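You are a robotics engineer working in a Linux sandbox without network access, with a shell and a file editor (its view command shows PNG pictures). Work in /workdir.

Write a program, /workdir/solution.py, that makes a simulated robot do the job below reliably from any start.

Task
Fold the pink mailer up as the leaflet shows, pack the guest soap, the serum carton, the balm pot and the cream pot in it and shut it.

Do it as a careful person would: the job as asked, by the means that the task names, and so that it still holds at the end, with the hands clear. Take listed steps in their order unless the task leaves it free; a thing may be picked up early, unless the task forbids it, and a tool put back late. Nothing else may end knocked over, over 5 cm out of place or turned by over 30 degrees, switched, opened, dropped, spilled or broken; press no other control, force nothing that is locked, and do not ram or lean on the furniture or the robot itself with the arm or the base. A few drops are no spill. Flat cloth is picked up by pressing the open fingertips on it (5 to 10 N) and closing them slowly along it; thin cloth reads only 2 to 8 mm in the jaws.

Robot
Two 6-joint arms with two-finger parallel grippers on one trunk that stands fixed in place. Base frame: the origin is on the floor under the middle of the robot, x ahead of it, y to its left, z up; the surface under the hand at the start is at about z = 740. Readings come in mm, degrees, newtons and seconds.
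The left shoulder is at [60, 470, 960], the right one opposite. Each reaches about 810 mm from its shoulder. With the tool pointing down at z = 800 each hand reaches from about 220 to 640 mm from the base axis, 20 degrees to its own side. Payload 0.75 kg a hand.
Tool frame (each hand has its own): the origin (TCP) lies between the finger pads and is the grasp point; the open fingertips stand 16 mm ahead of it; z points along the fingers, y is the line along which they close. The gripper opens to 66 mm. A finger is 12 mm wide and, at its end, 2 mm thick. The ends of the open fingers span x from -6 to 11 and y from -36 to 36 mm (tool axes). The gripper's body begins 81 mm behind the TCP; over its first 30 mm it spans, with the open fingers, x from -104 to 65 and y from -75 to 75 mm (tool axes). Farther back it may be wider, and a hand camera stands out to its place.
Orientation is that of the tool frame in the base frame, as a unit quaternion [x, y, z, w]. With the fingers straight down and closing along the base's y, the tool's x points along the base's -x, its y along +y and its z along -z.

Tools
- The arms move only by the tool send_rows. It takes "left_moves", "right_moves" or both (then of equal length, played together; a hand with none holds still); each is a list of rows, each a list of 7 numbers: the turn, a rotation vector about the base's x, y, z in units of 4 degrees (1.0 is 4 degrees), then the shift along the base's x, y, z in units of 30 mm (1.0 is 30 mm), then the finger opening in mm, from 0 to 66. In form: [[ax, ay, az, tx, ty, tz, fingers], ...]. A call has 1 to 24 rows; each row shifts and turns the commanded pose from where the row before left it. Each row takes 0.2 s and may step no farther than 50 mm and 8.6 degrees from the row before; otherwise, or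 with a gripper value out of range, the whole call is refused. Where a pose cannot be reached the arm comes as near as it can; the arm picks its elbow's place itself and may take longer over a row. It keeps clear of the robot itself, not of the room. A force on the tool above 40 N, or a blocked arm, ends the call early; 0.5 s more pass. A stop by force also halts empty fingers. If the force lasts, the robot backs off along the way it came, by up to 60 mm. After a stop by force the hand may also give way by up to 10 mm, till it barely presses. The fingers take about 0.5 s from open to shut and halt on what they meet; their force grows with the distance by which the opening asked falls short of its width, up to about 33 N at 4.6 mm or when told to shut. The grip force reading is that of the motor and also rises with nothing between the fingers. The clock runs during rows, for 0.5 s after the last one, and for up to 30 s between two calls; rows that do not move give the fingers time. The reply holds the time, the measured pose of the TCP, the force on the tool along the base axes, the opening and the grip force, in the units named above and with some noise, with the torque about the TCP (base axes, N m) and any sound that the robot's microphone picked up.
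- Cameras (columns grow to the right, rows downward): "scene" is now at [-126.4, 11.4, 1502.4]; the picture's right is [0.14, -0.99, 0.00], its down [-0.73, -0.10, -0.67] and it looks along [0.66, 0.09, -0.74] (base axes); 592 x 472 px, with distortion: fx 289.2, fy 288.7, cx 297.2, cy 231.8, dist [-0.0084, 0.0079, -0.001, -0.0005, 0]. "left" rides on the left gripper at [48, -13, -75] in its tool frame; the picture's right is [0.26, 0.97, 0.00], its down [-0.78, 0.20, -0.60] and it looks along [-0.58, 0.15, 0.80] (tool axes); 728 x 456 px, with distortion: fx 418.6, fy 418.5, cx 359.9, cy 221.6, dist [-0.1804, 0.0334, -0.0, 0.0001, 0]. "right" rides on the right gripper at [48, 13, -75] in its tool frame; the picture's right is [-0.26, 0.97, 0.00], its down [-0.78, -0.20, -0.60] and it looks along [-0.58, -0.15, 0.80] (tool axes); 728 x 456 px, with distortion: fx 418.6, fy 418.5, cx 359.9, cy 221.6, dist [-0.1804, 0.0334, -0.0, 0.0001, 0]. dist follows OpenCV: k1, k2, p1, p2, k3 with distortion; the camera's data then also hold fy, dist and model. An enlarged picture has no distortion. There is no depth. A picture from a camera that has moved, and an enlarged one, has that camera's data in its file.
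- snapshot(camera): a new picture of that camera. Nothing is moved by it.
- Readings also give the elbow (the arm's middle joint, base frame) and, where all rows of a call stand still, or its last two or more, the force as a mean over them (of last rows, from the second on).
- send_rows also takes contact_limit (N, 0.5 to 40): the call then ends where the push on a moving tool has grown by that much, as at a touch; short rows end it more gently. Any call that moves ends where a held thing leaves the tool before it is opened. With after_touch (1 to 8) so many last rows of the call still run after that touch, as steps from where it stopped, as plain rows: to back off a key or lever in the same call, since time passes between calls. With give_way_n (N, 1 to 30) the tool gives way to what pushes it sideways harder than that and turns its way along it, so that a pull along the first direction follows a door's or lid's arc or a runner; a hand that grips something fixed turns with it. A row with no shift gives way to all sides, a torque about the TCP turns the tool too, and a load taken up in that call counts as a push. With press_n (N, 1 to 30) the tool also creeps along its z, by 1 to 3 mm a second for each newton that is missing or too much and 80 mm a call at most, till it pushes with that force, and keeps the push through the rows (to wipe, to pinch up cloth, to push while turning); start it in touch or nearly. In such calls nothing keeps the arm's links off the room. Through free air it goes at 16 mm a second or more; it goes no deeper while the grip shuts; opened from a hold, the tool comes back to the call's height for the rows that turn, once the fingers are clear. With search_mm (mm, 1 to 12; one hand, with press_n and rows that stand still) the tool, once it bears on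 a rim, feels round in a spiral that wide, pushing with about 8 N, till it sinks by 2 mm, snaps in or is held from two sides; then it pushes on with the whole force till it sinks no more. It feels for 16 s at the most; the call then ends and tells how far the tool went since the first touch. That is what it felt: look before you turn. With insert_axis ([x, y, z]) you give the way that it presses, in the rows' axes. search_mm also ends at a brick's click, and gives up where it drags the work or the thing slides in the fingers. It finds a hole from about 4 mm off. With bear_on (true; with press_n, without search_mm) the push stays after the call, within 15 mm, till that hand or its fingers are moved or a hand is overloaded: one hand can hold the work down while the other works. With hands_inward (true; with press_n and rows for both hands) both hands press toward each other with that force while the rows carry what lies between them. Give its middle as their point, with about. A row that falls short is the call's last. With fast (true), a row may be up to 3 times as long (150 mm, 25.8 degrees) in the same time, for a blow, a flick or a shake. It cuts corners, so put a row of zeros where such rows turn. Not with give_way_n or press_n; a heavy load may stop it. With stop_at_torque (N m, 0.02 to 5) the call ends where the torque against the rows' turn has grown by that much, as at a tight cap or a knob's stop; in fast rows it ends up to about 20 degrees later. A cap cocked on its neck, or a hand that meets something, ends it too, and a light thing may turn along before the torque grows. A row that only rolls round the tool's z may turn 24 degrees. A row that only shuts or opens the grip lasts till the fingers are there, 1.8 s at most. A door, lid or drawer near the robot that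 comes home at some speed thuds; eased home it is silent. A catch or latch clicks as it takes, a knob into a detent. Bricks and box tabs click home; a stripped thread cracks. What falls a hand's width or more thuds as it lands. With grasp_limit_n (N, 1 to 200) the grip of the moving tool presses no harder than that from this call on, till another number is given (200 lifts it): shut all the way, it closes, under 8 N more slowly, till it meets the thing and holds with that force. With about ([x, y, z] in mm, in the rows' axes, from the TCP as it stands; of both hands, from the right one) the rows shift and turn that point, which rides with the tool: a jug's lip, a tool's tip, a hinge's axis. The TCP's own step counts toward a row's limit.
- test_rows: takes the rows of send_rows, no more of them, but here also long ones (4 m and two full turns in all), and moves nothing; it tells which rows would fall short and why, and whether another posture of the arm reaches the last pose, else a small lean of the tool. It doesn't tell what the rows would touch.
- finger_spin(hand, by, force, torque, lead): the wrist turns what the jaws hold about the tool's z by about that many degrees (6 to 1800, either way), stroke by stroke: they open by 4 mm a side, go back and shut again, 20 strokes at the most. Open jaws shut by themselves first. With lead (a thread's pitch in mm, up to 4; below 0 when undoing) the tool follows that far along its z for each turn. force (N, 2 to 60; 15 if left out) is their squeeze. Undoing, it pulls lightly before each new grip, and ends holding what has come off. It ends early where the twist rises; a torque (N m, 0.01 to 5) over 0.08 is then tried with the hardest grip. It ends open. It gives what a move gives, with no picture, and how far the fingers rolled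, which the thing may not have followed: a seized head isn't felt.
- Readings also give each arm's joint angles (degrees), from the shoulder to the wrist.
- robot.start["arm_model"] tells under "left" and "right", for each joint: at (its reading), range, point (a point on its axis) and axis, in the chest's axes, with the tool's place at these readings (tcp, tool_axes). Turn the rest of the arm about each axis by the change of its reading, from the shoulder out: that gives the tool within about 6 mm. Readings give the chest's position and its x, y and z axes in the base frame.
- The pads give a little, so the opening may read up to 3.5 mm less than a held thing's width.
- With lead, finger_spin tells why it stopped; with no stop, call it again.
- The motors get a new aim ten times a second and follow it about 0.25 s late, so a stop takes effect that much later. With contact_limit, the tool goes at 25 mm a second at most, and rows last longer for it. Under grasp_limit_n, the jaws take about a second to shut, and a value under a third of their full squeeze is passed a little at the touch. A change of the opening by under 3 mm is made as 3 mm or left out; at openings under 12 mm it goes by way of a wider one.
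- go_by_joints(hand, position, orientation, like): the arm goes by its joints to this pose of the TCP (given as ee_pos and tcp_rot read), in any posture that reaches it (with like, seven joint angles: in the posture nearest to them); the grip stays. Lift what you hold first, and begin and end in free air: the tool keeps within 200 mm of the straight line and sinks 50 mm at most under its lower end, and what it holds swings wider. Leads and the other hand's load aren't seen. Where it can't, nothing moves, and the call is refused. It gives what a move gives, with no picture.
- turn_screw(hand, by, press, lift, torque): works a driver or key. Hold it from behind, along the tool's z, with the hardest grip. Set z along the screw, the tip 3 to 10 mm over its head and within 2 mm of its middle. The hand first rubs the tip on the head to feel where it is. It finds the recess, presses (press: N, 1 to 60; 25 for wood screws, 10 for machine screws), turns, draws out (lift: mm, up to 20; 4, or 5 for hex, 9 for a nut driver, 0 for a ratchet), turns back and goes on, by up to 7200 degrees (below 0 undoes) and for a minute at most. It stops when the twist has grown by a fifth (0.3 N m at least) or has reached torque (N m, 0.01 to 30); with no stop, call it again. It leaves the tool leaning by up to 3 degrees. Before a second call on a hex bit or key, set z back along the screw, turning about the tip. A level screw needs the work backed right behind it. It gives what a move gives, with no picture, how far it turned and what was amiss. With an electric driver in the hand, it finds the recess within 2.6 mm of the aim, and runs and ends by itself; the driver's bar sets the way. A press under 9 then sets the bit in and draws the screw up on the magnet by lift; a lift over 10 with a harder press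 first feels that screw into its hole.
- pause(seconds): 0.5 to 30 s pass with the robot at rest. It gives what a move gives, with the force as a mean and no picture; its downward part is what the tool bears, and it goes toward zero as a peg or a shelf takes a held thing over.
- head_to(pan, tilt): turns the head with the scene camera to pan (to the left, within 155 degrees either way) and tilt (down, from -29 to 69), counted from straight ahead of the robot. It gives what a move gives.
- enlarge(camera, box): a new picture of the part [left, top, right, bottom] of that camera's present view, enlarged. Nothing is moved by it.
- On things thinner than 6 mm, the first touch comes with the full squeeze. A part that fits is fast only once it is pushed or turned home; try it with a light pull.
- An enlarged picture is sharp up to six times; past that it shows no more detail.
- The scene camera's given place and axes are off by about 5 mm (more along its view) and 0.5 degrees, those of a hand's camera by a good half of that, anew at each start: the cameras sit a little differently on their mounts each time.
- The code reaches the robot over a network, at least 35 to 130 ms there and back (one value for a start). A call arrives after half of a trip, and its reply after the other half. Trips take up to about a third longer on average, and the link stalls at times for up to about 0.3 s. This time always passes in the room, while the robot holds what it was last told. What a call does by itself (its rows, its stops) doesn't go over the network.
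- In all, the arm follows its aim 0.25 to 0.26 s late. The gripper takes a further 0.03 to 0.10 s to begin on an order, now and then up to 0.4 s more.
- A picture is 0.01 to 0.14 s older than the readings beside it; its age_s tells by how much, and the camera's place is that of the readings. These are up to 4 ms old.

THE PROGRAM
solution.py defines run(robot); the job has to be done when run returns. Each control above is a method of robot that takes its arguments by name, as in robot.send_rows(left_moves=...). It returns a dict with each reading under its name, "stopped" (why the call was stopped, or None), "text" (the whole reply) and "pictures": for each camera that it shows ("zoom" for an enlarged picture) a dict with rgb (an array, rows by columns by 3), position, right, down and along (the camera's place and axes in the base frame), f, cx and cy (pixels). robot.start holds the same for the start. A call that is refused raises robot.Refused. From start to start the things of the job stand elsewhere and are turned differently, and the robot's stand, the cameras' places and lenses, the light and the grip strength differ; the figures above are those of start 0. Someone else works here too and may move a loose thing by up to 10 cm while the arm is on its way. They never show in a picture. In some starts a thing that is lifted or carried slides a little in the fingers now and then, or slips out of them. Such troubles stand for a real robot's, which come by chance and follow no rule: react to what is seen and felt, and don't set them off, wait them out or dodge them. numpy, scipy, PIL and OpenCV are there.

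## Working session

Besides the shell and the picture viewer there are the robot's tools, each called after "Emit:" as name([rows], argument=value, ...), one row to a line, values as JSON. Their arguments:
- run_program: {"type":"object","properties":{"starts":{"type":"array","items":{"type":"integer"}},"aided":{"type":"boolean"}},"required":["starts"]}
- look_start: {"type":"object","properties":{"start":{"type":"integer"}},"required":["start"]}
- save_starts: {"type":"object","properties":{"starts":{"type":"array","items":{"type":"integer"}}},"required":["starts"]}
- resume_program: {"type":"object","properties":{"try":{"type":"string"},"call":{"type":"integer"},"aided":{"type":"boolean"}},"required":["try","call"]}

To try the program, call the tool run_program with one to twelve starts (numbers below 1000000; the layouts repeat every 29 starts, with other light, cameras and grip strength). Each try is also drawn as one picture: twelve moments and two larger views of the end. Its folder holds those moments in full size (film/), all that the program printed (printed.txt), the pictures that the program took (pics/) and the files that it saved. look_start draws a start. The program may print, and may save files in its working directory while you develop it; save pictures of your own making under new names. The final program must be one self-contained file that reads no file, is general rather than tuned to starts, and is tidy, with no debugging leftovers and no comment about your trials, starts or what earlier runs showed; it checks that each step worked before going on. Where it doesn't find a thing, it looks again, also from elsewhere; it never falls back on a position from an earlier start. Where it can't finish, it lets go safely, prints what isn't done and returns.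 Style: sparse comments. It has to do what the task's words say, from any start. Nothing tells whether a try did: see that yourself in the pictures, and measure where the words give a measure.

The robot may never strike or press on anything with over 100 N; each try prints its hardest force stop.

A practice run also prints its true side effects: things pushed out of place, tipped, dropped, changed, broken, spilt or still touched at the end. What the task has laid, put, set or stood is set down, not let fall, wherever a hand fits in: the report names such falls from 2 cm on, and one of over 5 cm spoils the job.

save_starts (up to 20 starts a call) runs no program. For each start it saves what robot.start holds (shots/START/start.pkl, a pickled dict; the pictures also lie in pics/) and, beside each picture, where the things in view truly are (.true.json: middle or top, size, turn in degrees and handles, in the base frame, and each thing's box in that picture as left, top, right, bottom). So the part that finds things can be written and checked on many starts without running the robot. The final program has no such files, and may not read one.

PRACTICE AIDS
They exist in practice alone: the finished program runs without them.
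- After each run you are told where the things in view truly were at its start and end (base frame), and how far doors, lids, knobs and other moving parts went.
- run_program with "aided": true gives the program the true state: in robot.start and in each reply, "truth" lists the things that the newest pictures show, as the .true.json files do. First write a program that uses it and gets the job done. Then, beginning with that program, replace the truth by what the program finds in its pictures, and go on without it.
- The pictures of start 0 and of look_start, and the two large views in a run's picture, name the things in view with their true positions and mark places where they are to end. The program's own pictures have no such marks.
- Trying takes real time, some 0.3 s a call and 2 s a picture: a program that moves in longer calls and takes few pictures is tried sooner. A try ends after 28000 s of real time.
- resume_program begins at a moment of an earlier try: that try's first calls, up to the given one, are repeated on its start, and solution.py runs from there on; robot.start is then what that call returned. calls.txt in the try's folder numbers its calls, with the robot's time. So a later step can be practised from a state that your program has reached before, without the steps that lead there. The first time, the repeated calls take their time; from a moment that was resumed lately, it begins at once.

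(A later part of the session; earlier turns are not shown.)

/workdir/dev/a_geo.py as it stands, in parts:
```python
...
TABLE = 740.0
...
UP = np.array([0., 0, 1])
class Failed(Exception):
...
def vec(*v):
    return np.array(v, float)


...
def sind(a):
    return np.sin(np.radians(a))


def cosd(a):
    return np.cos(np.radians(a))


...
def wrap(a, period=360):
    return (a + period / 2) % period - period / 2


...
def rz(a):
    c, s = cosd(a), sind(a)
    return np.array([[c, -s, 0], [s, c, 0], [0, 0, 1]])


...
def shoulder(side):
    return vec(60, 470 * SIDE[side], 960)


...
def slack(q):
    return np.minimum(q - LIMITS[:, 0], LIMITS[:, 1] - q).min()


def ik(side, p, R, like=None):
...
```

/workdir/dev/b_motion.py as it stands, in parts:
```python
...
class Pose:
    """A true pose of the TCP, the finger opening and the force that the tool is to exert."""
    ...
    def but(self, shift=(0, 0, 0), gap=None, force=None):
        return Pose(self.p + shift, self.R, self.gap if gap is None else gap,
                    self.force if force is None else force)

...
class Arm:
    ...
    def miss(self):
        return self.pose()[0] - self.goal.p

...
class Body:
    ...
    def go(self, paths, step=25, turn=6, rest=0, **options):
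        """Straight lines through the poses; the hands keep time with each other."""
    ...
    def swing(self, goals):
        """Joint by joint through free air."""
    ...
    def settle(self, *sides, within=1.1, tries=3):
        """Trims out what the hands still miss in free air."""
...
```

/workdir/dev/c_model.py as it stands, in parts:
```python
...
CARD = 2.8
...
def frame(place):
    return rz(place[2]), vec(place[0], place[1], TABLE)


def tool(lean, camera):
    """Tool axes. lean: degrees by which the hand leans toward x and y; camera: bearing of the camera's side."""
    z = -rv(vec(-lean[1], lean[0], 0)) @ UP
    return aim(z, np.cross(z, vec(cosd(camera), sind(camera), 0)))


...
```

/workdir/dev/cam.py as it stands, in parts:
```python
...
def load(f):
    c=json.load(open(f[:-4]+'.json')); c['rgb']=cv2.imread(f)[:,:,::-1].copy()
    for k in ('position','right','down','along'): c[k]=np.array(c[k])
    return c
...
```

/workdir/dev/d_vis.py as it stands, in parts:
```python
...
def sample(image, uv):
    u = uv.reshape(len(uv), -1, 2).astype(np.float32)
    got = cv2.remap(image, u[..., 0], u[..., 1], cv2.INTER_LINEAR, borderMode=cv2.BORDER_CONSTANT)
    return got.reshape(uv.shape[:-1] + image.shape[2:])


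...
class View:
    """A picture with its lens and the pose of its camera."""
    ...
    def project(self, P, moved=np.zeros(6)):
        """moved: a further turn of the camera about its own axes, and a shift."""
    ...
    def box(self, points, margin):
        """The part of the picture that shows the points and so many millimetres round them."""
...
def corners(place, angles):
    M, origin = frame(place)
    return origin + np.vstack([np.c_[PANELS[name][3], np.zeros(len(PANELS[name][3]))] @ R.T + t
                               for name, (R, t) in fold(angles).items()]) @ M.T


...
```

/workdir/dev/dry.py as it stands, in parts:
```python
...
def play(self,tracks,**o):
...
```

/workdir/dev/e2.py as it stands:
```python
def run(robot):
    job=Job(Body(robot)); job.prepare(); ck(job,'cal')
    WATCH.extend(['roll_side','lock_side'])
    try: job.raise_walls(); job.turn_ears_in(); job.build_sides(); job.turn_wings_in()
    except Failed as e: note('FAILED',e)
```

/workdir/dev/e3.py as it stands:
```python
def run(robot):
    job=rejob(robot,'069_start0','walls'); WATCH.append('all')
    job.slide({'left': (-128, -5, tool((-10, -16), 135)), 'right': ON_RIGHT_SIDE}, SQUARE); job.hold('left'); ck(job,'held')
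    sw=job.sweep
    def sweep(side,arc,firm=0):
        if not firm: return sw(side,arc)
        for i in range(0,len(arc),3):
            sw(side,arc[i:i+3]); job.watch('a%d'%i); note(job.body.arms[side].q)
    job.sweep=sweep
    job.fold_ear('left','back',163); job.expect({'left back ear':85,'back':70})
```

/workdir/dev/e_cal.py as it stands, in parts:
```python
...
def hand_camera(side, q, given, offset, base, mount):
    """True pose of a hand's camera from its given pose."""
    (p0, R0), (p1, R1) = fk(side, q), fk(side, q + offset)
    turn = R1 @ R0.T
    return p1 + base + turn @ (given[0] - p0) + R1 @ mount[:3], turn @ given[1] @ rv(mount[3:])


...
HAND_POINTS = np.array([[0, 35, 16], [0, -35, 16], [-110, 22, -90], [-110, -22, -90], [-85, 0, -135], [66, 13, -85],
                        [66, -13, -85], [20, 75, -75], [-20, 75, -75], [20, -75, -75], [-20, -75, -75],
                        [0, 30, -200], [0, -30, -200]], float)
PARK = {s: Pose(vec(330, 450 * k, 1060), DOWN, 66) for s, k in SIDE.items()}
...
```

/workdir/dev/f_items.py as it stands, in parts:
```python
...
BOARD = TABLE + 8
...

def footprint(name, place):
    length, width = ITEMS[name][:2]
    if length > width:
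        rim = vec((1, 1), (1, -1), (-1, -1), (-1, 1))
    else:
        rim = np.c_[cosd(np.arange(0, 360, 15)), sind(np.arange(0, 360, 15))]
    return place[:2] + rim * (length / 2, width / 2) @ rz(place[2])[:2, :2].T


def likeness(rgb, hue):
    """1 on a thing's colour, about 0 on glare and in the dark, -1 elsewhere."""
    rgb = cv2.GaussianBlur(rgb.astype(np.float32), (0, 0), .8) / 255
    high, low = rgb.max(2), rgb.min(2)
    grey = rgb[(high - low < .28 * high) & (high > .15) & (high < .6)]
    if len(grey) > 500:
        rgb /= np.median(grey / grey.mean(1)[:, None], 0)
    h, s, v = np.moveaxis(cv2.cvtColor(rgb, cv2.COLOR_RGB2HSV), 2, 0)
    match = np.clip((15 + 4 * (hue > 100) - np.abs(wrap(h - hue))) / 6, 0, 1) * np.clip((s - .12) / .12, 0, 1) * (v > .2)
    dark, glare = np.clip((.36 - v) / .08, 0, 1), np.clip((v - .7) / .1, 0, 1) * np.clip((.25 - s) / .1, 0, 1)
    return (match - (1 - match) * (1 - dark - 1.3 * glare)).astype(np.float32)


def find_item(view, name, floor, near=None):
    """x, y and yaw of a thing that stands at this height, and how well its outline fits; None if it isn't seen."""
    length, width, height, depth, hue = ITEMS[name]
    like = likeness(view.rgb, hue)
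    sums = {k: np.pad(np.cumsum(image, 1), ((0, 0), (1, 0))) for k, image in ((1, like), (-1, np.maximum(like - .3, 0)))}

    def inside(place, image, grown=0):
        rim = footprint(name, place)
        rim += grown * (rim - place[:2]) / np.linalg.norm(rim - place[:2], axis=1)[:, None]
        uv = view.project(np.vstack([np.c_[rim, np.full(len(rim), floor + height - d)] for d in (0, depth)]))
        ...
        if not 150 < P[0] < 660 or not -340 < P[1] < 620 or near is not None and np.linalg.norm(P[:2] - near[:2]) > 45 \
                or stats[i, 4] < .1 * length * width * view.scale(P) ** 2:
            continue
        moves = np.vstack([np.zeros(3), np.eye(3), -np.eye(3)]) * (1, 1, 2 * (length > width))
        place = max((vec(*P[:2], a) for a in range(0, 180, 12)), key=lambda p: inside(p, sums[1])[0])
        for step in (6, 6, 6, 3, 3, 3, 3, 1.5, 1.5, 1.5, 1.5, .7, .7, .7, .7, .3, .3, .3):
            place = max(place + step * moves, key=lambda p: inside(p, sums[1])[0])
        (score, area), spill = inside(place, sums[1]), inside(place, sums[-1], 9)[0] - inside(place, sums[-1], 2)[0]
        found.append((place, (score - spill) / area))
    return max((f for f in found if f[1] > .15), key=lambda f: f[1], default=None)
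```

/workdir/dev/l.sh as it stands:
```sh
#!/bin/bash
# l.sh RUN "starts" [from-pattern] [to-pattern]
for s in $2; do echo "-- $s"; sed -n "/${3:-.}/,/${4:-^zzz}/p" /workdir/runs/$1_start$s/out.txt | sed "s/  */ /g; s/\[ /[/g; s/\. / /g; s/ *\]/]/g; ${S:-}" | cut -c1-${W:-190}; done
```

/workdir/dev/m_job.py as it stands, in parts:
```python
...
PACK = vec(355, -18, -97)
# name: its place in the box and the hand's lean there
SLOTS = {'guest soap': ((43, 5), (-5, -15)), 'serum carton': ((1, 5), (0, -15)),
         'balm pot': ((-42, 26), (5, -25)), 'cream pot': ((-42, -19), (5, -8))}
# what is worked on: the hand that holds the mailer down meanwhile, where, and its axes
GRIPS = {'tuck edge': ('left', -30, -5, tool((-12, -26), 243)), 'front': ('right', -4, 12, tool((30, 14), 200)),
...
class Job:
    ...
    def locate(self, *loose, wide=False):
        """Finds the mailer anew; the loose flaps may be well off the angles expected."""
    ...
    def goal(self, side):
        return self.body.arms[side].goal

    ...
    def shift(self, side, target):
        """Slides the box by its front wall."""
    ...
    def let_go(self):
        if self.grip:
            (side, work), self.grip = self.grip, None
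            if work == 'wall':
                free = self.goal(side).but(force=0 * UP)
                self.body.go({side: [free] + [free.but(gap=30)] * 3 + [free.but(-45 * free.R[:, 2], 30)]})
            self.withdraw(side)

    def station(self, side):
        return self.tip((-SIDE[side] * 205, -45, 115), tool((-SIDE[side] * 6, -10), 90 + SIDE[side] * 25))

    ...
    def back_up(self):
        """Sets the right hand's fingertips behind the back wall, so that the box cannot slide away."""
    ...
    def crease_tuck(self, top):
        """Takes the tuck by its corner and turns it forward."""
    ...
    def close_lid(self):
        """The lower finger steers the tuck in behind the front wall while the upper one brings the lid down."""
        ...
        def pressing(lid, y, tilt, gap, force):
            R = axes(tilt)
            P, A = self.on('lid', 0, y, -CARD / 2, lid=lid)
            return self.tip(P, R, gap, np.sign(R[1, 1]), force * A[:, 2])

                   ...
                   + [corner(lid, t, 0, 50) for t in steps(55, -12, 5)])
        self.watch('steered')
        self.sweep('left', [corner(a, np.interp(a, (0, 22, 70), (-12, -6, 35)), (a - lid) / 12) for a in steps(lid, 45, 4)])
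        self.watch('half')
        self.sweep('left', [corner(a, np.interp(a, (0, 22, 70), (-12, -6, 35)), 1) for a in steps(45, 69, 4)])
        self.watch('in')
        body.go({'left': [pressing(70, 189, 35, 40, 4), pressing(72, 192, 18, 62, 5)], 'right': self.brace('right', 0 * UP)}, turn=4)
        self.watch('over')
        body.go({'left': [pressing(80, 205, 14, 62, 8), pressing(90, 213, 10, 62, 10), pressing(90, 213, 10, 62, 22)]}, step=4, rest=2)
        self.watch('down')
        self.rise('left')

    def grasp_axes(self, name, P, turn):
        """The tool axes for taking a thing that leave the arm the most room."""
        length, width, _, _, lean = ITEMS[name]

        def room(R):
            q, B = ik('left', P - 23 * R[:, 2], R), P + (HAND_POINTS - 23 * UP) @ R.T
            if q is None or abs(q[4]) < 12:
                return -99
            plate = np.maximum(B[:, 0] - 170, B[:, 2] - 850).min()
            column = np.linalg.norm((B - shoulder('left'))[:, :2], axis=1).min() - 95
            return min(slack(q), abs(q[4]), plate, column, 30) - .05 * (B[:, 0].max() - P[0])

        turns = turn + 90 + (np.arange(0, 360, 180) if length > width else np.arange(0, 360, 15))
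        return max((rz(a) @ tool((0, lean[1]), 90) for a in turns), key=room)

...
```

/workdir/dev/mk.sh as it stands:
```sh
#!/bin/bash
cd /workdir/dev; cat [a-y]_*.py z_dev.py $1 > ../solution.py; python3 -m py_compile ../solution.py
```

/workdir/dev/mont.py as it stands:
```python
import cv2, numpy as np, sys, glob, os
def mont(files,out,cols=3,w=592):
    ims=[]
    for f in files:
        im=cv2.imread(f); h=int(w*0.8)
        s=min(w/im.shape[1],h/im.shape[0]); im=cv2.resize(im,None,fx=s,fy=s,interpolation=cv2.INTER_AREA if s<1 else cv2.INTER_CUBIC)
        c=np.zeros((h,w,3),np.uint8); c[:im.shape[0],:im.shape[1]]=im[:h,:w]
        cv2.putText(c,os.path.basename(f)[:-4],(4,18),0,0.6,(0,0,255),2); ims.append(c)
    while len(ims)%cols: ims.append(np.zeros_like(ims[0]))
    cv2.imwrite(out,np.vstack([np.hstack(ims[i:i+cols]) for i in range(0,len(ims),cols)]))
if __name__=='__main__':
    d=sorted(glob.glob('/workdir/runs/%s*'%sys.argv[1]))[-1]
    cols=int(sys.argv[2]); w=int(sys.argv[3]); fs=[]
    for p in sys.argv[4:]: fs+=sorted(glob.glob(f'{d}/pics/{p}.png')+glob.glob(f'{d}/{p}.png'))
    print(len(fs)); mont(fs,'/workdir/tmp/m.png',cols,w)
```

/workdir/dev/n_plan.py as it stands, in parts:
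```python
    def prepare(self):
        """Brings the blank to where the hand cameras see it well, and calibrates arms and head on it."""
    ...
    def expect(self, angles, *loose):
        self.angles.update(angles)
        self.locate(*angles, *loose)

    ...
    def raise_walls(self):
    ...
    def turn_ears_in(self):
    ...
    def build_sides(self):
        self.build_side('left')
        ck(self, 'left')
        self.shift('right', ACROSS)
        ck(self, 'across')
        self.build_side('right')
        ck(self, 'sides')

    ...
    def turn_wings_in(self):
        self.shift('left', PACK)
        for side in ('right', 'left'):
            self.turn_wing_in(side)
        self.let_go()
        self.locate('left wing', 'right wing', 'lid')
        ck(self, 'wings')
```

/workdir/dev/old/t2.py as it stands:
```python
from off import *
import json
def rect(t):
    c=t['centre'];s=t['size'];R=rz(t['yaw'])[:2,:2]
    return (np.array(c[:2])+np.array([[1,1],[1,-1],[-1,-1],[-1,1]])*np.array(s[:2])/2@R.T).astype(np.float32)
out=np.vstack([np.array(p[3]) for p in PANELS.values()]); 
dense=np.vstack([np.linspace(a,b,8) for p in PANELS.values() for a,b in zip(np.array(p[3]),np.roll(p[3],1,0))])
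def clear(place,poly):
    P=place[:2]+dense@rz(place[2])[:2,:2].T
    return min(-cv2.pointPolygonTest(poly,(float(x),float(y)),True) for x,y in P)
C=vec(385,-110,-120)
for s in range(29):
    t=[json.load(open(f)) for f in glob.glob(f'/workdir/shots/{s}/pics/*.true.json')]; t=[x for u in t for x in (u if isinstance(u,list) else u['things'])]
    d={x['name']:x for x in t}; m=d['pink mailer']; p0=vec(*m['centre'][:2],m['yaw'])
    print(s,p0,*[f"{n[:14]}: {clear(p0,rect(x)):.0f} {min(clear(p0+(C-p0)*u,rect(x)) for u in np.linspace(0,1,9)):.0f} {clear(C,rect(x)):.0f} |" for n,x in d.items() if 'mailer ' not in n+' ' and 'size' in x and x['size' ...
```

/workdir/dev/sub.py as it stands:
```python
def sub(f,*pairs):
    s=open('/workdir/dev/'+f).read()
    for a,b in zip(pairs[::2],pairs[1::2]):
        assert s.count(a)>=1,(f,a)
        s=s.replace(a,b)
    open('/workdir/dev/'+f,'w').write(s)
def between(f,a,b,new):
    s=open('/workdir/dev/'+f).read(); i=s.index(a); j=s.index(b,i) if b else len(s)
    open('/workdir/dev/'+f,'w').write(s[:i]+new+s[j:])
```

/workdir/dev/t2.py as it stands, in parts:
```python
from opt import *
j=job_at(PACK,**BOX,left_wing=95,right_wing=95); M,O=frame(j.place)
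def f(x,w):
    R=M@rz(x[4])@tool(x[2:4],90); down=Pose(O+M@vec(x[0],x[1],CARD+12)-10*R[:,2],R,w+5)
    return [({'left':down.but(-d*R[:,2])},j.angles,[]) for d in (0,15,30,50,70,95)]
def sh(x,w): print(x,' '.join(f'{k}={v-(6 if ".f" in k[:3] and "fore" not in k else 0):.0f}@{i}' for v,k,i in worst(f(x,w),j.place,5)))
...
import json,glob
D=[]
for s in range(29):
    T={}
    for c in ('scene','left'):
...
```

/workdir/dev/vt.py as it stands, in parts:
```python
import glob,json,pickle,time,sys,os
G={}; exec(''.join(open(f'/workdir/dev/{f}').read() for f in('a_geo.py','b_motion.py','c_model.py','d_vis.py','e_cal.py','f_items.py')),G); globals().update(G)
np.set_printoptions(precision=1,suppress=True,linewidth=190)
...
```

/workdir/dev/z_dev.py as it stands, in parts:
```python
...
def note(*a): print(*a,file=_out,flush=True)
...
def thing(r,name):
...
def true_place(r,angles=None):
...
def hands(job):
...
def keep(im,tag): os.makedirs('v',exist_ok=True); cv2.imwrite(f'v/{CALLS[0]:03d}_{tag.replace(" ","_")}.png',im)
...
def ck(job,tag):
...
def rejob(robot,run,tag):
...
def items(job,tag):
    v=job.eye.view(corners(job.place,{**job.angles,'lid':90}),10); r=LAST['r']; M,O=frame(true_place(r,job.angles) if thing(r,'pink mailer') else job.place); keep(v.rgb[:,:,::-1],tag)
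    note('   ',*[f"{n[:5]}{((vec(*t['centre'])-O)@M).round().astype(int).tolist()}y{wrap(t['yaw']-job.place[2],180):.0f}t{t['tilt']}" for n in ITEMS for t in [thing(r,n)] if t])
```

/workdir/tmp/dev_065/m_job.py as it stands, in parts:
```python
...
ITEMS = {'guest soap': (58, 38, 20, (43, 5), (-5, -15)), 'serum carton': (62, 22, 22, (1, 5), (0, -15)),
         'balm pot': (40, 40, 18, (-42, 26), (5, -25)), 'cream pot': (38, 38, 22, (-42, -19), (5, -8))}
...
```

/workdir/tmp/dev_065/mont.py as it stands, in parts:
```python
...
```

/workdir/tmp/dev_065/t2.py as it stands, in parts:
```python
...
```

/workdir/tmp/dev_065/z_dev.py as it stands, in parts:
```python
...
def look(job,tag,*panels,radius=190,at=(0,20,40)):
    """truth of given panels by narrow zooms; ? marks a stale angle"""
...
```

```bash
cd /workdir/dev && python3 - <<'E'
from sub import *
between('m_job.py',"# name: its place in the box","# what is worked on","""# name: its place in the box, and the hand's lean and turn there
SLOTS = {'guest soap': ((42, 0), (-6, -15), 0), 'serum carton': ((1, 0), (0, -15), 0),
         'balm pot': ((-40, 24), (6, -25), 15), 'cream pot': ((-41, -20), (6, -3), 0)}
""")
between('m_job.py',"    def grasp_axes(self",None,'''    def grasp(self, name, places):
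        """The pose for taking a thing that leaves arm and fingers the most room, and that room."""
        (length, width), place = ITEMS[name][:2], places[name]
        P = vec(place[0], place[1], place[3] + 12)
        others = np.vstack([footprint(n, p, 4) for n, p in places.items() if n != name] + [(0, 0)]) - P[:2]
        options = []
        for turn in place[2] + 90 + np.arange(0, 360, 180 if length > width else 15):
            R = rz(turn) @ tool((0, SLOTS[name][1][1]), 90)
            q, B = ik('left', P - 10 * R[:, 2], R), P + (HAND_POINTS - 10 * UP) @ R.T
            if q is None or abs(q[4]) < 12:
                continue
            across, along = np.abs(others @ rz(turn)[:2, :2]).T
            free = across[along < 14].min(initial=99) - width / 2 - 7.5
            plate = np.maximum(B[:, 0] - 170, B[:, 2] - 850).min()
            column = np.linalg.norm((B - shoulder('left'))[:, :2], axis=1).min() - 95
            room = min(slack(q) - 5, abs(q[4]), plate, column, 3 * free, 30) - .05 * (B[:, 0].max() - P[0])
            options.append((Pose(P - 10 * R[:, 2], R, min(66, width + np.clip(free, 7, 26))), room))
        return max(options, key=lambda option: option[1], default=(None, -99))

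    def take(self, name, places):
        """Picks a thing up; tells whether it was still where it had been seen."""
        body, arm, place = self.body, self.body.arms['left'], places[name]
        grasp = self.grasp(name, places)[0]
        if grasp is None:
            raise Failed('the %s is out of reach' % name)
        body.swing({'left': grasp.but(100 * UP)})
        body.go({'left': grasp.but(45 * UP)}, rest=1)
        body.settle('left')
        view = View(body.look('left'))
        view.t, view.R = hand_camera('left', arm.q, (view.t, view.R), arm.offset, arm.base, arm.mount)
        seen = find_item(view, name, place[3], place)
        self.noted(view, name, place, seen)
        if seen is None or np.linalg.norm((seen - place)[:2]) > 12:
            return False
        turn = wrap(seen[2] - place[2], 180) * (ITEMS[name][0] > ITEMS[name][1])
        if abs(turn) > 12:
            return False
        grasp = Pose(grasp.p + (seen - place)[:3] * (1, 1, 0), rz(turn) @ grasp.R, grasp.gap)
        body.go({'left': grasp.but(24 * UP)}, rest=1)
        body.settle('left')
        body.go({'left': grasp}, step=8, rest=1)
        body.play({'left': [grasp.but(gap=0)]}, grasp_limit_n=8)
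        note('   gap', arm.gap, body.reply['left_grip_force'], arm.miss())
        if abs(arm.gap + 1 - ITEMS[name][1]) > 3.5:
            body.go({'left': [grasp, grasp, grasp.but(100 * UP)]})
            return False
        body.laden = True
        body.go({'left': grasp.but(40 * UP, 0)}, step=12)
        return True

    def put(self, name):
        body, arm = self.body, self.body.arms['left']
        slot, lean, turn = SLOTS[name]

        def poses():
            M, origin = frame(self.place)
            R = M @ rz(turn) @ tool(lean, 90)
            down = Pose(origin + M @ vec(*slot, CARD + 12) - 10 * R[:, 2], R)
            return Pose(origin + M @ vec(-190, -35, 100), R), down.but(-88 * R[:, 2]), down.but(-30 * R[:, 2]), down

        body.swing({'left': poses()[0]})
        self.locate()
        beside, above, near, down = poses()
        body.go({'left': [above, near]}, rest=1)
        body.settle('left')
        body.go({'left': down.but(10 * UP)}, step=6)
        body.laden = False
        body.go({'left': down.but(force=-2 * UP)}, step=5, rest=1)
        note('   gap', arm.gap, body.reply['left_grip_force'], hands(self))
        loose = arm.gap + 7
        body.play({'left': [down.but(gap=loose)] * 2}, grasp_limit_n=200)
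        body.go({'left': [above.but(gap=loose), beside.but(gap=loose)]}, step=15)

''')
sub('m_job.py',"[pressing(80, 205, 14, 62, 8), pressing(90, 213, 10, 62, 10), pressing(90, 213, 10, 62, 22)]","[pressing(80, 192, 14, 62, 8), pressing(90, 192, 10, 62, 10), pressing(90, 192, 10, 62, 22)]")
between('f_items.py',"def footprint","def likeness",'''def footprint(name, place, parts=1):
    length, width = ITEMS[name][:2]
    if length > width:
        rim = vec((1, 1), (1, -1), (-1, -1), (-1, 1))
        rim = np.vstack(np.linspace(rim, np.roll(rim, 1, 0), parts, endpoint=False))
    else:
        rim = np.c_[cosd(np.arange(0, 360, 15)), sind(np.arange(0, 360, 15))]
    return place[:2] + rim * (length / 2, width / 2) @ rz(place[2])[:2, :2].T


''')
sub('f_items.py','''    """x, y and yaw of a thing that stands at this height, and how well its outline fits; None if it isn't seen."""''','''    """x, y, yaw and floor of a thing that stands at this height; None if it isn't seen."""''',
"        found.append((place, (score - spill) / area))\n    return max((f for f in found if f[1] > .15), key=lambda f: f[1], default=None)\n",
'''        found.append((np.r_[place, floor], (score - spill) / area))
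    return max(found + [(None, .15)], key=lambda f: f[1])[0]


def survey(eye, names):
    """Where these things stand, on the board or on the mat."""
    places = {}
    for ys in ((80, 520), (-250, 200)):
        missing = [name for name in names if name not in places]
        view = missing and eye.view(np.array([(x, y, BOARD) for x in (200, 610) for y in ys]), 0)
        for name in missing:
            place = find_item(view, name, BOARD)
            if place is not None:
                ring = place[:2] + 1.5 * (footprint(name, place, 6) - place[:2])
                if np.mean(sample(view.tone, view.project(np.c_[ring, np.full(len(ring), BOARD)])) < -.55) > .5:
                    place = find_item(view, name, TABLE)
            if place is not None:
                places[name] = place
    return places
''')
open('n_plan.py','a').write('''
    def packed(self):
        """The things that are seen in the box."""
        self.locate()
        M, origin = frame(self.place)
        seen = {name: find_item(self.fit.view, name, TABLE + CARD) for name in ITEMS}
        note('   in', *[(n[:5], ((p[:2] - origin[:2]) @ M[:2, :2]).round()) for n, p in seen.items() if p is not None])
        return {name for name, p in seen.items()
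                if p is not None and np.all(np.abs((p[:2] - origin[:2]) @ M[:2, :2]) < (72, 44))}

    def pack(self):
        todo, places = list(ITEMS), {}
        for _ in range(12):
            if not all(name in places for name in todo):
                self.body.swing(PARK)
                places = survey(self.eye, todo)
                self.surveyed(places)
            if not places:
                raise Failed('the %s is not to be seen' % todo[0])
            name = max(places, key=lambda n: min(self.grasp(n, places)[1], 8))
            if self.take(name, places):
                self.put(name)
                del places[name]
                if name in self.packed():
                    todo.remove(name)
                items(self, name)
            else:
                places = {}
            if not todo:
                return ck(self, 'packed')
        raise Failed('the %s is not in the box' % todo[0])

    def shut(self):
        self.body.go({'left': self.goal('left').but(gap=0)})
        self.body.swing({'right': self.station('right')})
        self.back_up()
        self.locate()
        self.crease_tuck(85)
        self.expect({'tuck': 42}, 'lid')
        ck(self, 'tuck')
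        self.close_lid()
        self.body.go({'right': self.goal('right').but(frame(self.place)[0] @ vec(170, 20, 40))})
        self.body.swing(PARK)
        self.expect({'lid': 90, 'tuck': 90, 'left wing': 90, 'right wing': 90})
        ck(self, 'shut')
''')
open('z_dev.py','a').write('''def _err(name,p):
    t=thing(LAST['r'],name)
    return '' if not t or p is None else 'e%s'%vec(p[0]-t['centre'][0],p[1]-t['centre'][1],wrap(p[2]-t['yaw'],180)*(ITEMS[name][0]>ITEMS[name][1])).round(1)
def _noted(self,view,name,place,seen):
    keep(view.rgb[:,:,::-1],'hover_'+name); note(CALLS[0],'hover',name,None if seen is None else (seen-place)[:3],_err(name,seen))
def _surveyed(self,places): note(CALLS[0],'survey',*[f"{n[:5]}{p.round().astype(int).tolist()}{_err(n,p)}r{self.grasp(n,places)[1]:.0f}" for n,p in places.items()])
Job.noted,Job.surveyed=_noted,_surveyed
''')
sub('z_dev.py',"    v=job.eye.view(corners(job.place,{**job.angles,'lid':90}),10); r=LAST['r']; M,O=frame(true_place(r,job.angles) if thing(r,'pink mailer') else job.place); keep(v.rgb[:,:,::-1],tag)\n","    r=LAST['r']; M,O=frame(true_place(r,job.angles) if thing(r,'pink mailer') else job.place)\n")
open('e2.py','w').write('''def run(robot):
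    job=Job(Body(robot)); job.prepare(); ck(job,'cal')
    WATCH.extend(['roll_side','lock_side','close_lid','crease_tuck'])
    try: job.raise_walls(); job.turn_ears_in(); job.build_sides(); job.turn_wings_in(); job.pack(); job.shut()
    except Failed as e: note('FAILED',e)
''')
open('e3.py','w').write('''def run(robot):
    job=rejob(robot,'069_start5','wings'); job.grip=None; WATCH.extend(['close_lid','crease_tuck'])
    try: job.shift('left',PACK); job.let_go(); job.pack(); job.shut()
    except Failed as e: note('FAILED',e)
''')
E
tail -5 ../runs/069_start5/out.txt; ./mk.sh e3.py
```

```text
   fold_wing round l:m[-1  5  1]F[-3 -4  1]g24 r:m[-2 -1  0]F[-2  5 16]g0
   fold_wing flat r:m[-2 -1  0]F[-1  4 17]g0
382 expect [ 352  -20 -109] e[ 2.   1.2 -0.4] 172-4 lid=-1 Lwing=96/95 r:m[-2 -2  0]F[-4  0 16]g0
385 turn_wings_in [ 352  -20 -108] e[ 2.   1.  -0.1] 267-1 lid=0 Lwing=95/95 Rwing=95/94 
== wings call 385 t 686.8
```

Emit:
resume_program(try="069_start5", call=385, aided=true)

```text
start 5: the program ran to its end; ended at 873 s after 114 calls; force stops 1, the hardest at 43 N; side effects: gift box flap is still touched; picture: runs/071_start5/film.png
truly, at the start (base frame, mm): pink mailer middle [420.0, -138.0, 741.0], turned -128.0 degrees; guest soap middle [429.0, 227.0, 758.0], turned 4.0 degrees; pink mailer inside top [423.0, -140.0, 743.0], turned -128.0 degrees; serum carton middle [516.0, 325.0, 759.0], turned -5.0 degrees; balm pot middle [522.0, 229.0, 757.0], turned 10.0 degrees; cream pot middle [426.0, 323.0, 759.0], turned -12.0 degrees; pink mailer front wall middle [353.0, -86.0, 741.0], turned to 0.0 degrees (shut 90.0, open 0.0); pink mailer back wall middle [488.0, -190.0, 741.0], turned to -0.0 degrees (shut 90.0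, open 0.0); pink mailer left front ear middle [424.0, 4.0, 741.0], turned to -0.0 degrees (shut 90.0, open 0.0); pink mailer left outer wall middle [495.0, -41.0, 741.0], turned to -0.0 degrees (shut 90.0, open 0.0); pink mailer right front ear middle [283.0, -178.0, 741.0], turned to -0.0 degrees (shut 90.0, open 0.0); pink mailer right outer wall middle [345.0, -235.0, 741.0], turned to -0.0 degrees (shut 90.0, open 0.0); pink mailer left wall top middle [515.0, -15.0, 741.0], turned to 0.0 degrees (shut 90.0, open 0.0); pink mailer left back ear middle [557.0, -98.0, 741.0], turned to 0.0 degrees (shut 90.0, open 0.0); pink mailer right wall top middle [326.0, -261.0, 741.0], turned to 0.0 degrees (shut 90.0, open 0.0); pink mailer right back ear middle [417.0, -280.0, 741.0], turned to 0.0 degrees (shut 90.0, open 0.0)
truly, at the end (base frame, mm): pink mailer middle [386.0, -44.0, 746.0], turned -100.0 degrees; guest soap middle [387.0, -86.0, 757.0], turned -10.0 degrees; pink mailer inside top [390.0, -45.0, 747.0], turned -100.0 degrees; serum carton middle [392.0, -43.0, 758.0], turned 169.0 degrees; balm pot middle [429.0, -8.0, 754.0], turned 15.0 degrees; cream pot middle [391.0, -2.0, 759.0], turned -57.0 degrees; pink mailer tuck flap middle [439.0, -53.0, 934.0], turned to 1.5 degrees (shut 90.0, open 0.0); pink mailer lid middle [444.0, -54.0, 854.0], turned to 8.3 degrees (shut 90.0, open 0.0); pink mailer right lid wing middle [409.0, -130.0, 854.0], turned to 94.4 degrees (shut 90.0, open 0.0); pink mailer left lid wing middle [438.0, 35.0, 854.0], turned to 78.0 degrees (shut 90.0, open 0.0); pink mailer right wall top middle [376.0, -134.0, 804.0], turned to 89.6 degrees (shut 90.0, open 0.0); pink mailer back wall middle [444.0, -54.0, 771.0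], turned to 89.7 degrees (shut 90.0, open 0.0); pink mailer right inner wall middle [374.0, -130.0, 776.0], turned to 89.7 degrees (shut 90.0, open 0.0); pink mailer left wall top middle [406.0, 44.0, 804.0], turned to 95.1 degrees (shut 90.0, open 0.0); pink mailer front wall middle [333.0, -35.0, 780.0], turned to 89.8 degrees (shut 90.0, open 0.0); pink mailer right back ear middle [404.0, -139.0, 771.0], turned to 89.5 degrees (shut 90.0, open 0.0)
truly, parts that move: pink mailer front wall turns from 90 (shut) to 0 (open) degrees: 0 at the start, 0 to 159 on the way, 89.8 at the end; pink mailer back wall turns from 90 (shut) to 0 (open) degrees: -0 at the start, -0 to 156.3 on the way, 89.7 at the end; pink mailer left front ear turns from 90 (shut) to 0 (open) degrees: -0 at the start, -71.3 to 172 on the way, 89.5 at the end; pink mailer left outer wall turns from 90 (shut) to 0 (open) degrees: -0 at the start, -0 to 90.5 on the way, 89.5 at the end; pink mailer right front ear turns from 90 (shut) to 0 (open) degrees: -0 at the start, -71.3 to 157.9 on the way, 89.5 at the end; pink mailer right outer wall turns from 90 (shut) to 0 (open) degrees: -0 at the start, -0 to 90.5 on the way, 89.5 at the end; pink mailer left wall top turns from 90 (shut) to 0 (open) degrees: 0 at the start, 0 to 98.1 on the way, 95.1 at the end; pink mailer left back ear turns from 90 (shut) to 0 (open) degrees: 0 at the start, -52.5 to 172 on the way, 89.5 at the end
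```

```bash
cd /workdir/dev && ./l.sh 071 5; python3 mont.py 071_start5 4 480 'v/*hover*' 'v/*packed' 'v/*shut' 'v/*crease*'
```

```text
-- 5
394 clamp [353 -24 -108] e[2 0.6 0.4] 215-6 l:m[2 1 -1]F[1 1 8]g2
396 shift [356 -18 -98] e[2.6 1.1 0.3] 171-3 l:m[2 2 0]F[-3 2 12]g2
401 survey guest[432, 228, 4, 748]e[3.4 1.2 -0.2]r28 serum[519, 326, 174, 748]e[2.7 1 -1]r8 balm [525, 230, 36, 748]e[3.3 1.4 0]r25 cream[429, 324, 36, 748]e[2.9 0.6 0]r27
406 hover guest soap [-1.8 1.3 0] e[1.7 2.5 -0.2]
 gap 37.5 9.7 [-0.7 0.9 -1.6]
412 put [355 -18 -97] e[2.1 1.4 -0.1] 210-3 
 gap 37.5 9.2 l:m[-1 0 2]F[0 0 2]g38
419 packed [355 -18 -97] e[2 1.4 0.1] 198-3 
 in ('serum', array([-208., 100.])) ('balm ', array([43., -3.]))
 guest[42, 0, 13]y-90t0 serum[-363, 116, 19]y-88t0 balm [-268, 135, 17]y-73t0 cream[-349, 27, 19]y85t0
423 survey serum[519, 326, 174, 748]e[2.8 1 -1]r8 balm [525, 231, 48, 748]e[3.4 1.8 0]r26 cream[429, 324, 36, 748]e[2.9 0.9 0]r27 guest[350, -60, 173, 748]e[1.9 1 -0.2]r3
430 hover balm pot [-2.2 1.4 0] e[1.1 3.2 0]
 gap 39.1 7.9 [-1.3 0.1 0.3]
438 put [355 -18 -97] e[2.1 1.4 0] 198-3 
 gap 39.1 8.5 l:m[0 1 2]F[-2 -3 4]g39
445 packed [355 -18 -97] e[1.8 1.4 0.1] 199-3 
 in ('guest', array([42., 2.])) ('balm ', array([-42., 28.]))
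 guest[42, 0, 13]y-90t0 serum[-363, 116, 19]y-88t0 balm [-41, 26, 12]y-68t0 cream[-349, 27, 19]y85t0
450 hover cream pot [-2 2.2 0] e[0.9 3 0]
 gap 36.6 5.3 [-0.1 1.4 -1.4]
457 put [355 -18 -97] e[1.7 1.4 0.1] 198-3 
 gap 36.8 6.5 l:m[-1 -1 0]F[-1 -1 5]g37
466 packed [355 -18 -97] e[1.7 1.4 0.1] 198-3 
 in ('guest', array([47., 5.])) ('balm ', array([-41., 27.])) ('cream', array([-42., -19.]))
 guest[42, 0, 13]y-90t0 serum[-363, 116, 19]y-88t0 balm [-41, 26, 12]y-68t0 cream[-42, -22, 14]y41t0
472 hover serum carton [-2.5 2.2 -179.2] e[0.3 3.1 -0.2]
 gap 21.2 8.2 [-0.3 0.6 1.4]
479 put [355 -18 -97] e[1.7 1.3 0.1] 197-3 
 gap 21.2 8.4 l:m[-2 -1 3]F[-2 -3 6]g21
487 packed [355 -18 -97] e[1.8 1.3 0.1] 195-3 
 in ('serum', array([-2., 2.])) ('balm ', array([-41., 28.]))
 guest[42, 0, 13]y-90t0 serum[-1, -2, 14]y89t0 balm [-41, 26, 12]y-68t0 cream[-41, -22, 14]y41t0
493 hover guest soap [2.3 -14.4 -3.4] e[3.3 2.5 -0.6]
497 survey guest[385, -62, 81, 748]e[1.3 -0.4 -89]r-2
499 >> stopped in row 4 (left hand): the force on the tool passed its limit at 43 N (the readings are from after the stop); the commanded pose is now the measured one
FAILED stopped in row 4 (left hand): the force on the tool passed its limit at 43 N (the readings are from after the stop); the commanded pose is now the measured one
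9
```

View /workdir/tmp/m.png

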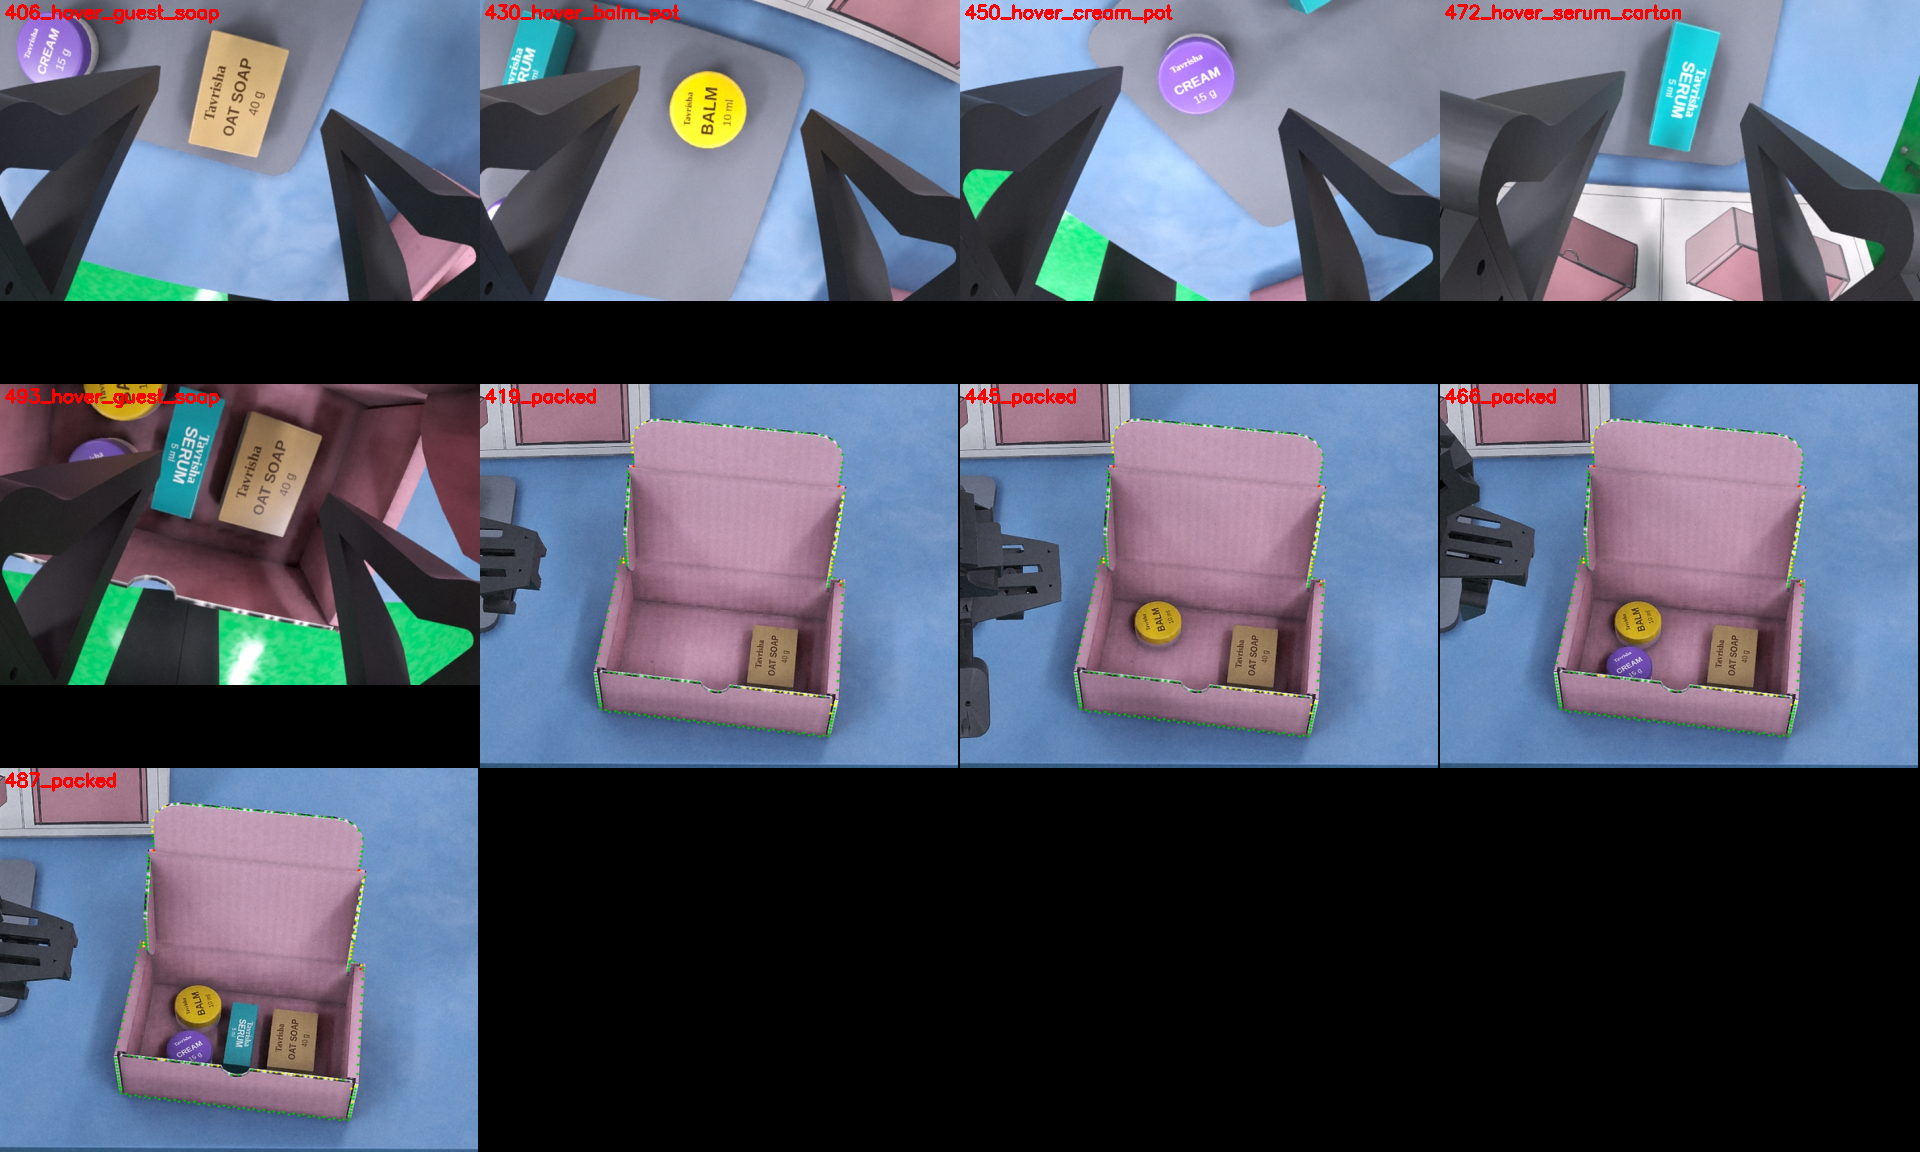

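```bash
cd /workdir/dev && cat v12.py | head -30; cat off.py | head -12; python3 - <<'E'
from off import *
import glob,json
def cast(rgb,lim=.28):
    rgb=cv2.GaussianBlur(rgb.astype(np.float32),(0,0),.8)/255; high,low=rgb.max(2),rgb.min(2)
    g=rgb[(high-low<lim*high)&(high>.15)&(high<.6)]; return np.median(g/g.mean(1)[:,None],0).round(2),len(g)
for f in sorted(glob.glob('/workdir/runs/071_start5/pics/*.png'))[:14]:
    print(f[-14:],*cast(cv2.imread(f)[:,:,::-1])[0].tolist())
t=json.load(open(glob.glob('/workdir/shots/5/pics/*scene*.true.json')[0]))
print([x for x in (t if isinstance(t,list) else t['things']) if 'leaf' in x['name'] or 'board' in x['name']])
E
```

```text
# replays logged locates offline: v12.py 'run glob' [call numbers to draw]
from vt import *
import multiprocessing as mp
def one(f):
    d=pickle.load(open(f,'rb')); run=os.path.dirname(os.path.dirname(f))
    if 'file' not in d:
        for j in glob.glob(run+'/pics/*zoom.json'):
            m=json.load(open(j))
            if abs(m['cx']-d['picture']['cx'])+abs(m['cy']-d['picture']['cy'])+abs(m['f']-d['picture']['f'])+abs(m['age_s']-d['picture']['age_s'])<1e-6: d['file']=j[:-5]+'.png'
        pickle.dump(d,open(f,'wb'))
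    if 'file' not in d: return None
    v=load(d['file']); v.R,v.t=d['R'],d['t']; A=d['angles']; F=Fit(v,d['place'],A); t0=time.time()
    ok=F.follow({n:0 if n in d['fixed'] else 10 if n in d['loose'] else 2 if a else .7 for n,a in A.items()},d.get('tilt',0)); sh,la=F.tally(F.x)
    bad=[f"{n}:{F.x[10+i]:.0f}/{d['truth'][n]:.0f}~{F.spread[10+i]:.0f}" for i,n in enumerate(FLAPS) if n in d['truth'] and abs(F.x[10+i]-d['truth'][n])>(2.5 if n in d['loose'] else 4.5)]
    tag=run[-11:].replace('start','')+'/'+f[-7:-4]; dp=F.x[6:9]-d['found'][0]
    return tag,(f"{tag} {ok} {sh.sum()}-{la.sum()} {dp} "+' '.join(bad) if bad or not ok or np.abs(dp).max()>1.5 else None),draw(F,tag) if f[-7:-4] in sys.argv[2:] else None,time.time()-t0
fs=[f for f in sorted(glob.glob(f'/workdir/runs/{sys.argv[1]}/v/*.pkl')) if int(f[-7:-4])>62 and (len(sys.argv)<3 or f[-7:-4] in sys.argv[2:])]
with mp.Pool(2) as p: R=[r for r in p.map(one,fs) if r]
print(len(R),'max t',max(r[3] for r in R)); [print(r[1]) for r in R if r[1]]
if len(sys.argv)>2: sheet([r[2] for r in R])
# offline design checks
import glob
exec(''.join(open(f).read() for f in sorted(glob.glob('/workdir/dev/[a-y]_*.py')))); note=ck=lambda *a,**k:None
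from scipy.spatial import cKDTree
np.set_printoptions(precision=1,suppress=True,linewidth=170)
def boxpts(x,y,z,st=7):
    g=[np.linspace(a,b,max(2,int(abs(b-a)/st)+1)) for a,b in (x,y,z)]
    P=np.stack(np.meshgrid(*g,indexing='ij'),-1); m=np.ones(P.shape[:3],bool); m[1:-1,1:-1,1:-1]=False
    return P[m]
def handpts(side,gap):
    parts={}
    F=[]
s/433_zoom.png 0.9399999976158142 0.9599999785423279 1.100000023841858
s/442_zoom.png 0.9300000071525574 0.9599999785423279 1.100000023841858
s/445_zoom.png 0.9300000071525574 0.9599999785423279 1.100000023841858
s/450_zoom.png 0.9100000262260437 0.9599999785423279 1.1200000047683716
s/455_left.png 0.949999988079071 0.9599999785423279 1.090000033378601
s/461_zoom.png 1.0499999523162842 0.8999999761581421 1.0499999523162842
s/469_zoom.png 1.059999942779541 0.8899999856948853 1.0499999523162842
s/472_zoom.png 0.9100000262260437 0.9599999785423279 1.1200000047683716
s/473_zoom.png 0.9200000166893005 0.9599999785423279 1.1200000047683716
s/480_left.png 0.9700000286102295 0.9700000286102295 1.0700000524520874
s/488_zoom.png 0.9399999976158142 0.949999988079071 1.090000033378601
s/496_zoom.png 0.9599999785423279 0.949999988079071 1.090000033378601
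s/501_left.png 0.949999988079071 0.9599999785423279 1.090000033378601
s/508_zoom.png 1.0199999809265137 0.9100000262260437 1.059999942779541
[]
```

```bash
cd /workdir/dev && python3 - <<'E'
from off import *
import glob,json,pickle
D={n:[] for n in ITEMS}; names=set()
for d in sorted(glob.glob('/workdir/shots/*')):
    st=pickle.load(open(d+'/start.pkl','rb'))
    for cam in('scene','left'):
        fs=glob.glob(d+f'/pics/*{cam}*.true.json')
        if not fs: continue
        t=json.load(open(fs[0])); t=t if isinstance(t,list) else t['things']; v=View(st['pictures'][cam]); names|={x['name'] for x in t if 'mailer' not in x['name']}
        for x in t:
            if x['name'] in ITEMS:
                l,tp,r,b=[int(a) for a in x['box']]; c=v.rgb[max(tp,0):b,max(l,0):r]
                if c.size<150: continue
                h,s,val=cv2.cvtColor(c.astype(np.float32)/255,cv2.COLOR_RGB2HSV).reshape(-1,3).T; m=(abs(wrap(h-ITEMS[x['name']][4]))<25)&(s>.15)
                if m.mean()>.15: D[x['name']].append((np.median(h[m]),np.percentile(s[m],65),np.median(val[m])))
np.set_printoptions(precision=2)
for n,v in D.items(): v=np.array(v); print(n,len(v),'h',np.percentile(v[:,0],[0,10,50,90,100]),'s',np.percentile(v[:,1],[0,10,50,90,100]))
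print(names); print([x for x in t if 'mailer' not in x['name']][:2])
E
grep -l leaflet *.py old/* 2>/dev/null; ls ../shots | wc -l
```

```text
t2.py
old/t2.py
old/t4.py
29Traceback (most recent call last):
  File "<stdin>", line 12, in <module>
KeyError: 'box'
```

```bash
cd /workdir/dev && python3 - <<'E'
from off import *
import glob,json,pickle
D={n:[] for n in ITEMS}; names={}
for d in sorted(glob.glob('/workdir/shots/*')):
    st=pickle.load(open(d+'/start.pkl','rb'))
    for cam in('scene','left'):
        fs=glob.glob(d+f'/pics/*{cam}*.true.json')
        if not fs: continue
        t=json.load(open(fs[0])); t=t if isinstance(t,list) else t['things']; v=View(st['pictures'][cam]); names.update({x['name']:x for x in t if 'mailer' not in x['name']})
        for x in t:
            if x['name'] in ITEMS:
                l,tp,r,b=[int(a) for a in x[[k for k in x if 'box' in k][0]]]; c=v.rgb[max(tp,0):b,max(l,0):r]
                if c.size<150: continue
                h,s,val=cv2.cvtColor(c.astype(np.float32)/255,cv2.COLOR_RGB2HSV).reshape(-1,3).T; m=(abs(wrap(h-ITEMS[x['name']][4]))<25)&(s>.15)
                if m.mean()>.15: D[x['name']].append((np.median(h[m]),np.percentile(s[m],65),np.median(val[m])))
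np.set_printoptions(precision=2)
for n,v in D.items(): v=np.array(v); print(n,len(v),'h',np.percentile(v[:,0],[0,10,50,90,100]),'s',np.percentile(v[:,1],[0,10,50,90,100]))
for n,x in names.items():
    if n not in ITEMS: print(x)
E
```

```text
Traceback (most recent call last):
  File "<stdin>", line 12, in <module>
IndexError: list index out of range
```

```bash
cd /workdir/dev && python3 -c "
import json,glob
t=json.load(open(glob.glob('/workdir/shots/5/pics/*scene*.true.json')[0])); print(type(t)); t=t if isinstance(t,list) else t['things']; print([x for x in t if 'soap' in x['name']], {x['name'] for x in t if 'mailer' not in x['name']})"; grep -n -i -B2 -A6 leaflet t2.py | head -40
```

```text
<class 'dict'>
[{'name': 'guest soap', 'centre': [429.0, 227.0, 758.0], 'size': [58.0, 38.0, 20.0], 'yaw': 4.0, 'tilt': 0, 'foot_top_z': [748.0, 768.0], 'box': [224, 196, 236, 211]}] {'guest soap', 'serum carton', 'cream pot', 'balm pot'}
13-        d=json.load(open(f'/workdir/shots/{s}/pics/000_{c}.true.json')); d=d if isinstance(d,list) else d.get('things',d)
14-        T.update({t['name']:t for t in d})
15:    if s==0: print(T.get('mailer leaflet'))
16:    if 'mailer leaflet' in T:
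17:        L=T['mailer leaflet']; n=vec(cosd(L['yaw']+90),sind(L['yaw']+90))
18-        D.append((s,int(L['yaw']+90),min(int((vec(*L['centre'][:2])-T[i]['centre'][:2])@n) for i in ITEMS if i in T)))
19-print(D)
```

```bash
cd /workdir/dev && cat > v13.py <<'E'
from off import *
import glob,json,pickle
D={n:[] for n in ITEMS}; names={}; LAY={}
for d in sorted(glob.glob('/workdir/shots/*')):
    st=pickle.load(open(d+'/start.pkl','rb')); L=LAY[int(d.split('/')[-1])]={}
    for cam in('scene','left','right'):
        fs=glob.glob(d+f'/pics/*{cam}*.true.json')
        if not fs: continue
        t=json.load(open(fs[0]))['things']; v=View(st['pictures'][cam]); L.update({x['name']:x for x in t if 'pink' not in x['name']})
        for x in t:
            if x['name'] in ITEMS and 'box' in x:
                l,tp,r,b=x['box']; c=v.rgb[max(tp,0):b,max(l,0):r]
                if c.size<150: continue
                h,s,val=cv2.cvtColor(c.astype(np.float32)/255,cv2.COLOR_RGB2HSV).reshape(-1,3).T; m=(abs(wrap(h-ITEMS[x['name']][4]))<25)&(s>.15)
                if m.mean()>.15: D[x['name']].append((np.median(h[m]),np.percentile(s[m],65),np.median(val[m])))
np.set_printoptions(precision=2)
for n,v in D.items(): v=np.array(v); print(n,len(v),'h',np.percentile(v[:,0],[0,10,50,90,100]),'s',np.percentile(v[:,1],[0,10,50,90,100]))
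pickle.dump(LAY,open('/workdir/tmp/lay.pkl','wb'))
print([s for s in LAY if 'mailer leaflet' in LAY[s]], [s for s in LAY if not all(n in LAY[s] for n in ITEMS)]); print(LAY[0].get('mailer leaflet'))
E
python3 v13.py; python3 t2.py | tail -1
```

```text
guest soap 53 h [28.18 31.17 35.12 39.34 43.73] s [0.21 0.24 0.3  0.38 0.47]
serum carton 61 h [180.58 183.97 187.5  190.88 193.07] s [0.4  0.52 0.67 0.82 0.85]
balm pot 54 h [44.25 48.05 52.49 57.47 60.64] s [0.28 0.33 0.55 0.81 0.98]
cream pot 57 h [250.59 253.82 258.95 265.13 271.43] s [0.23 0.28 0.4  0.51 0.58]
[0, 13, 18, 27, 4, 6, 7] []
{'name': 'mailer leaflet', 'centre': [586.0, 305.0, 873.0], 'size': [420.0, 193.0, 265.0], 'yaw': -83.0, 'tilt': 0, 'foot_top_z': [740.0, 1005.0], 'box': [490, 198, 749, 491]}
[(0, 7, 247), (4, -6, 198), (6, 0, 194), (7, -1, 226), (13, 0, 214), (18, 0, 188), (27, 1, 185)]
```

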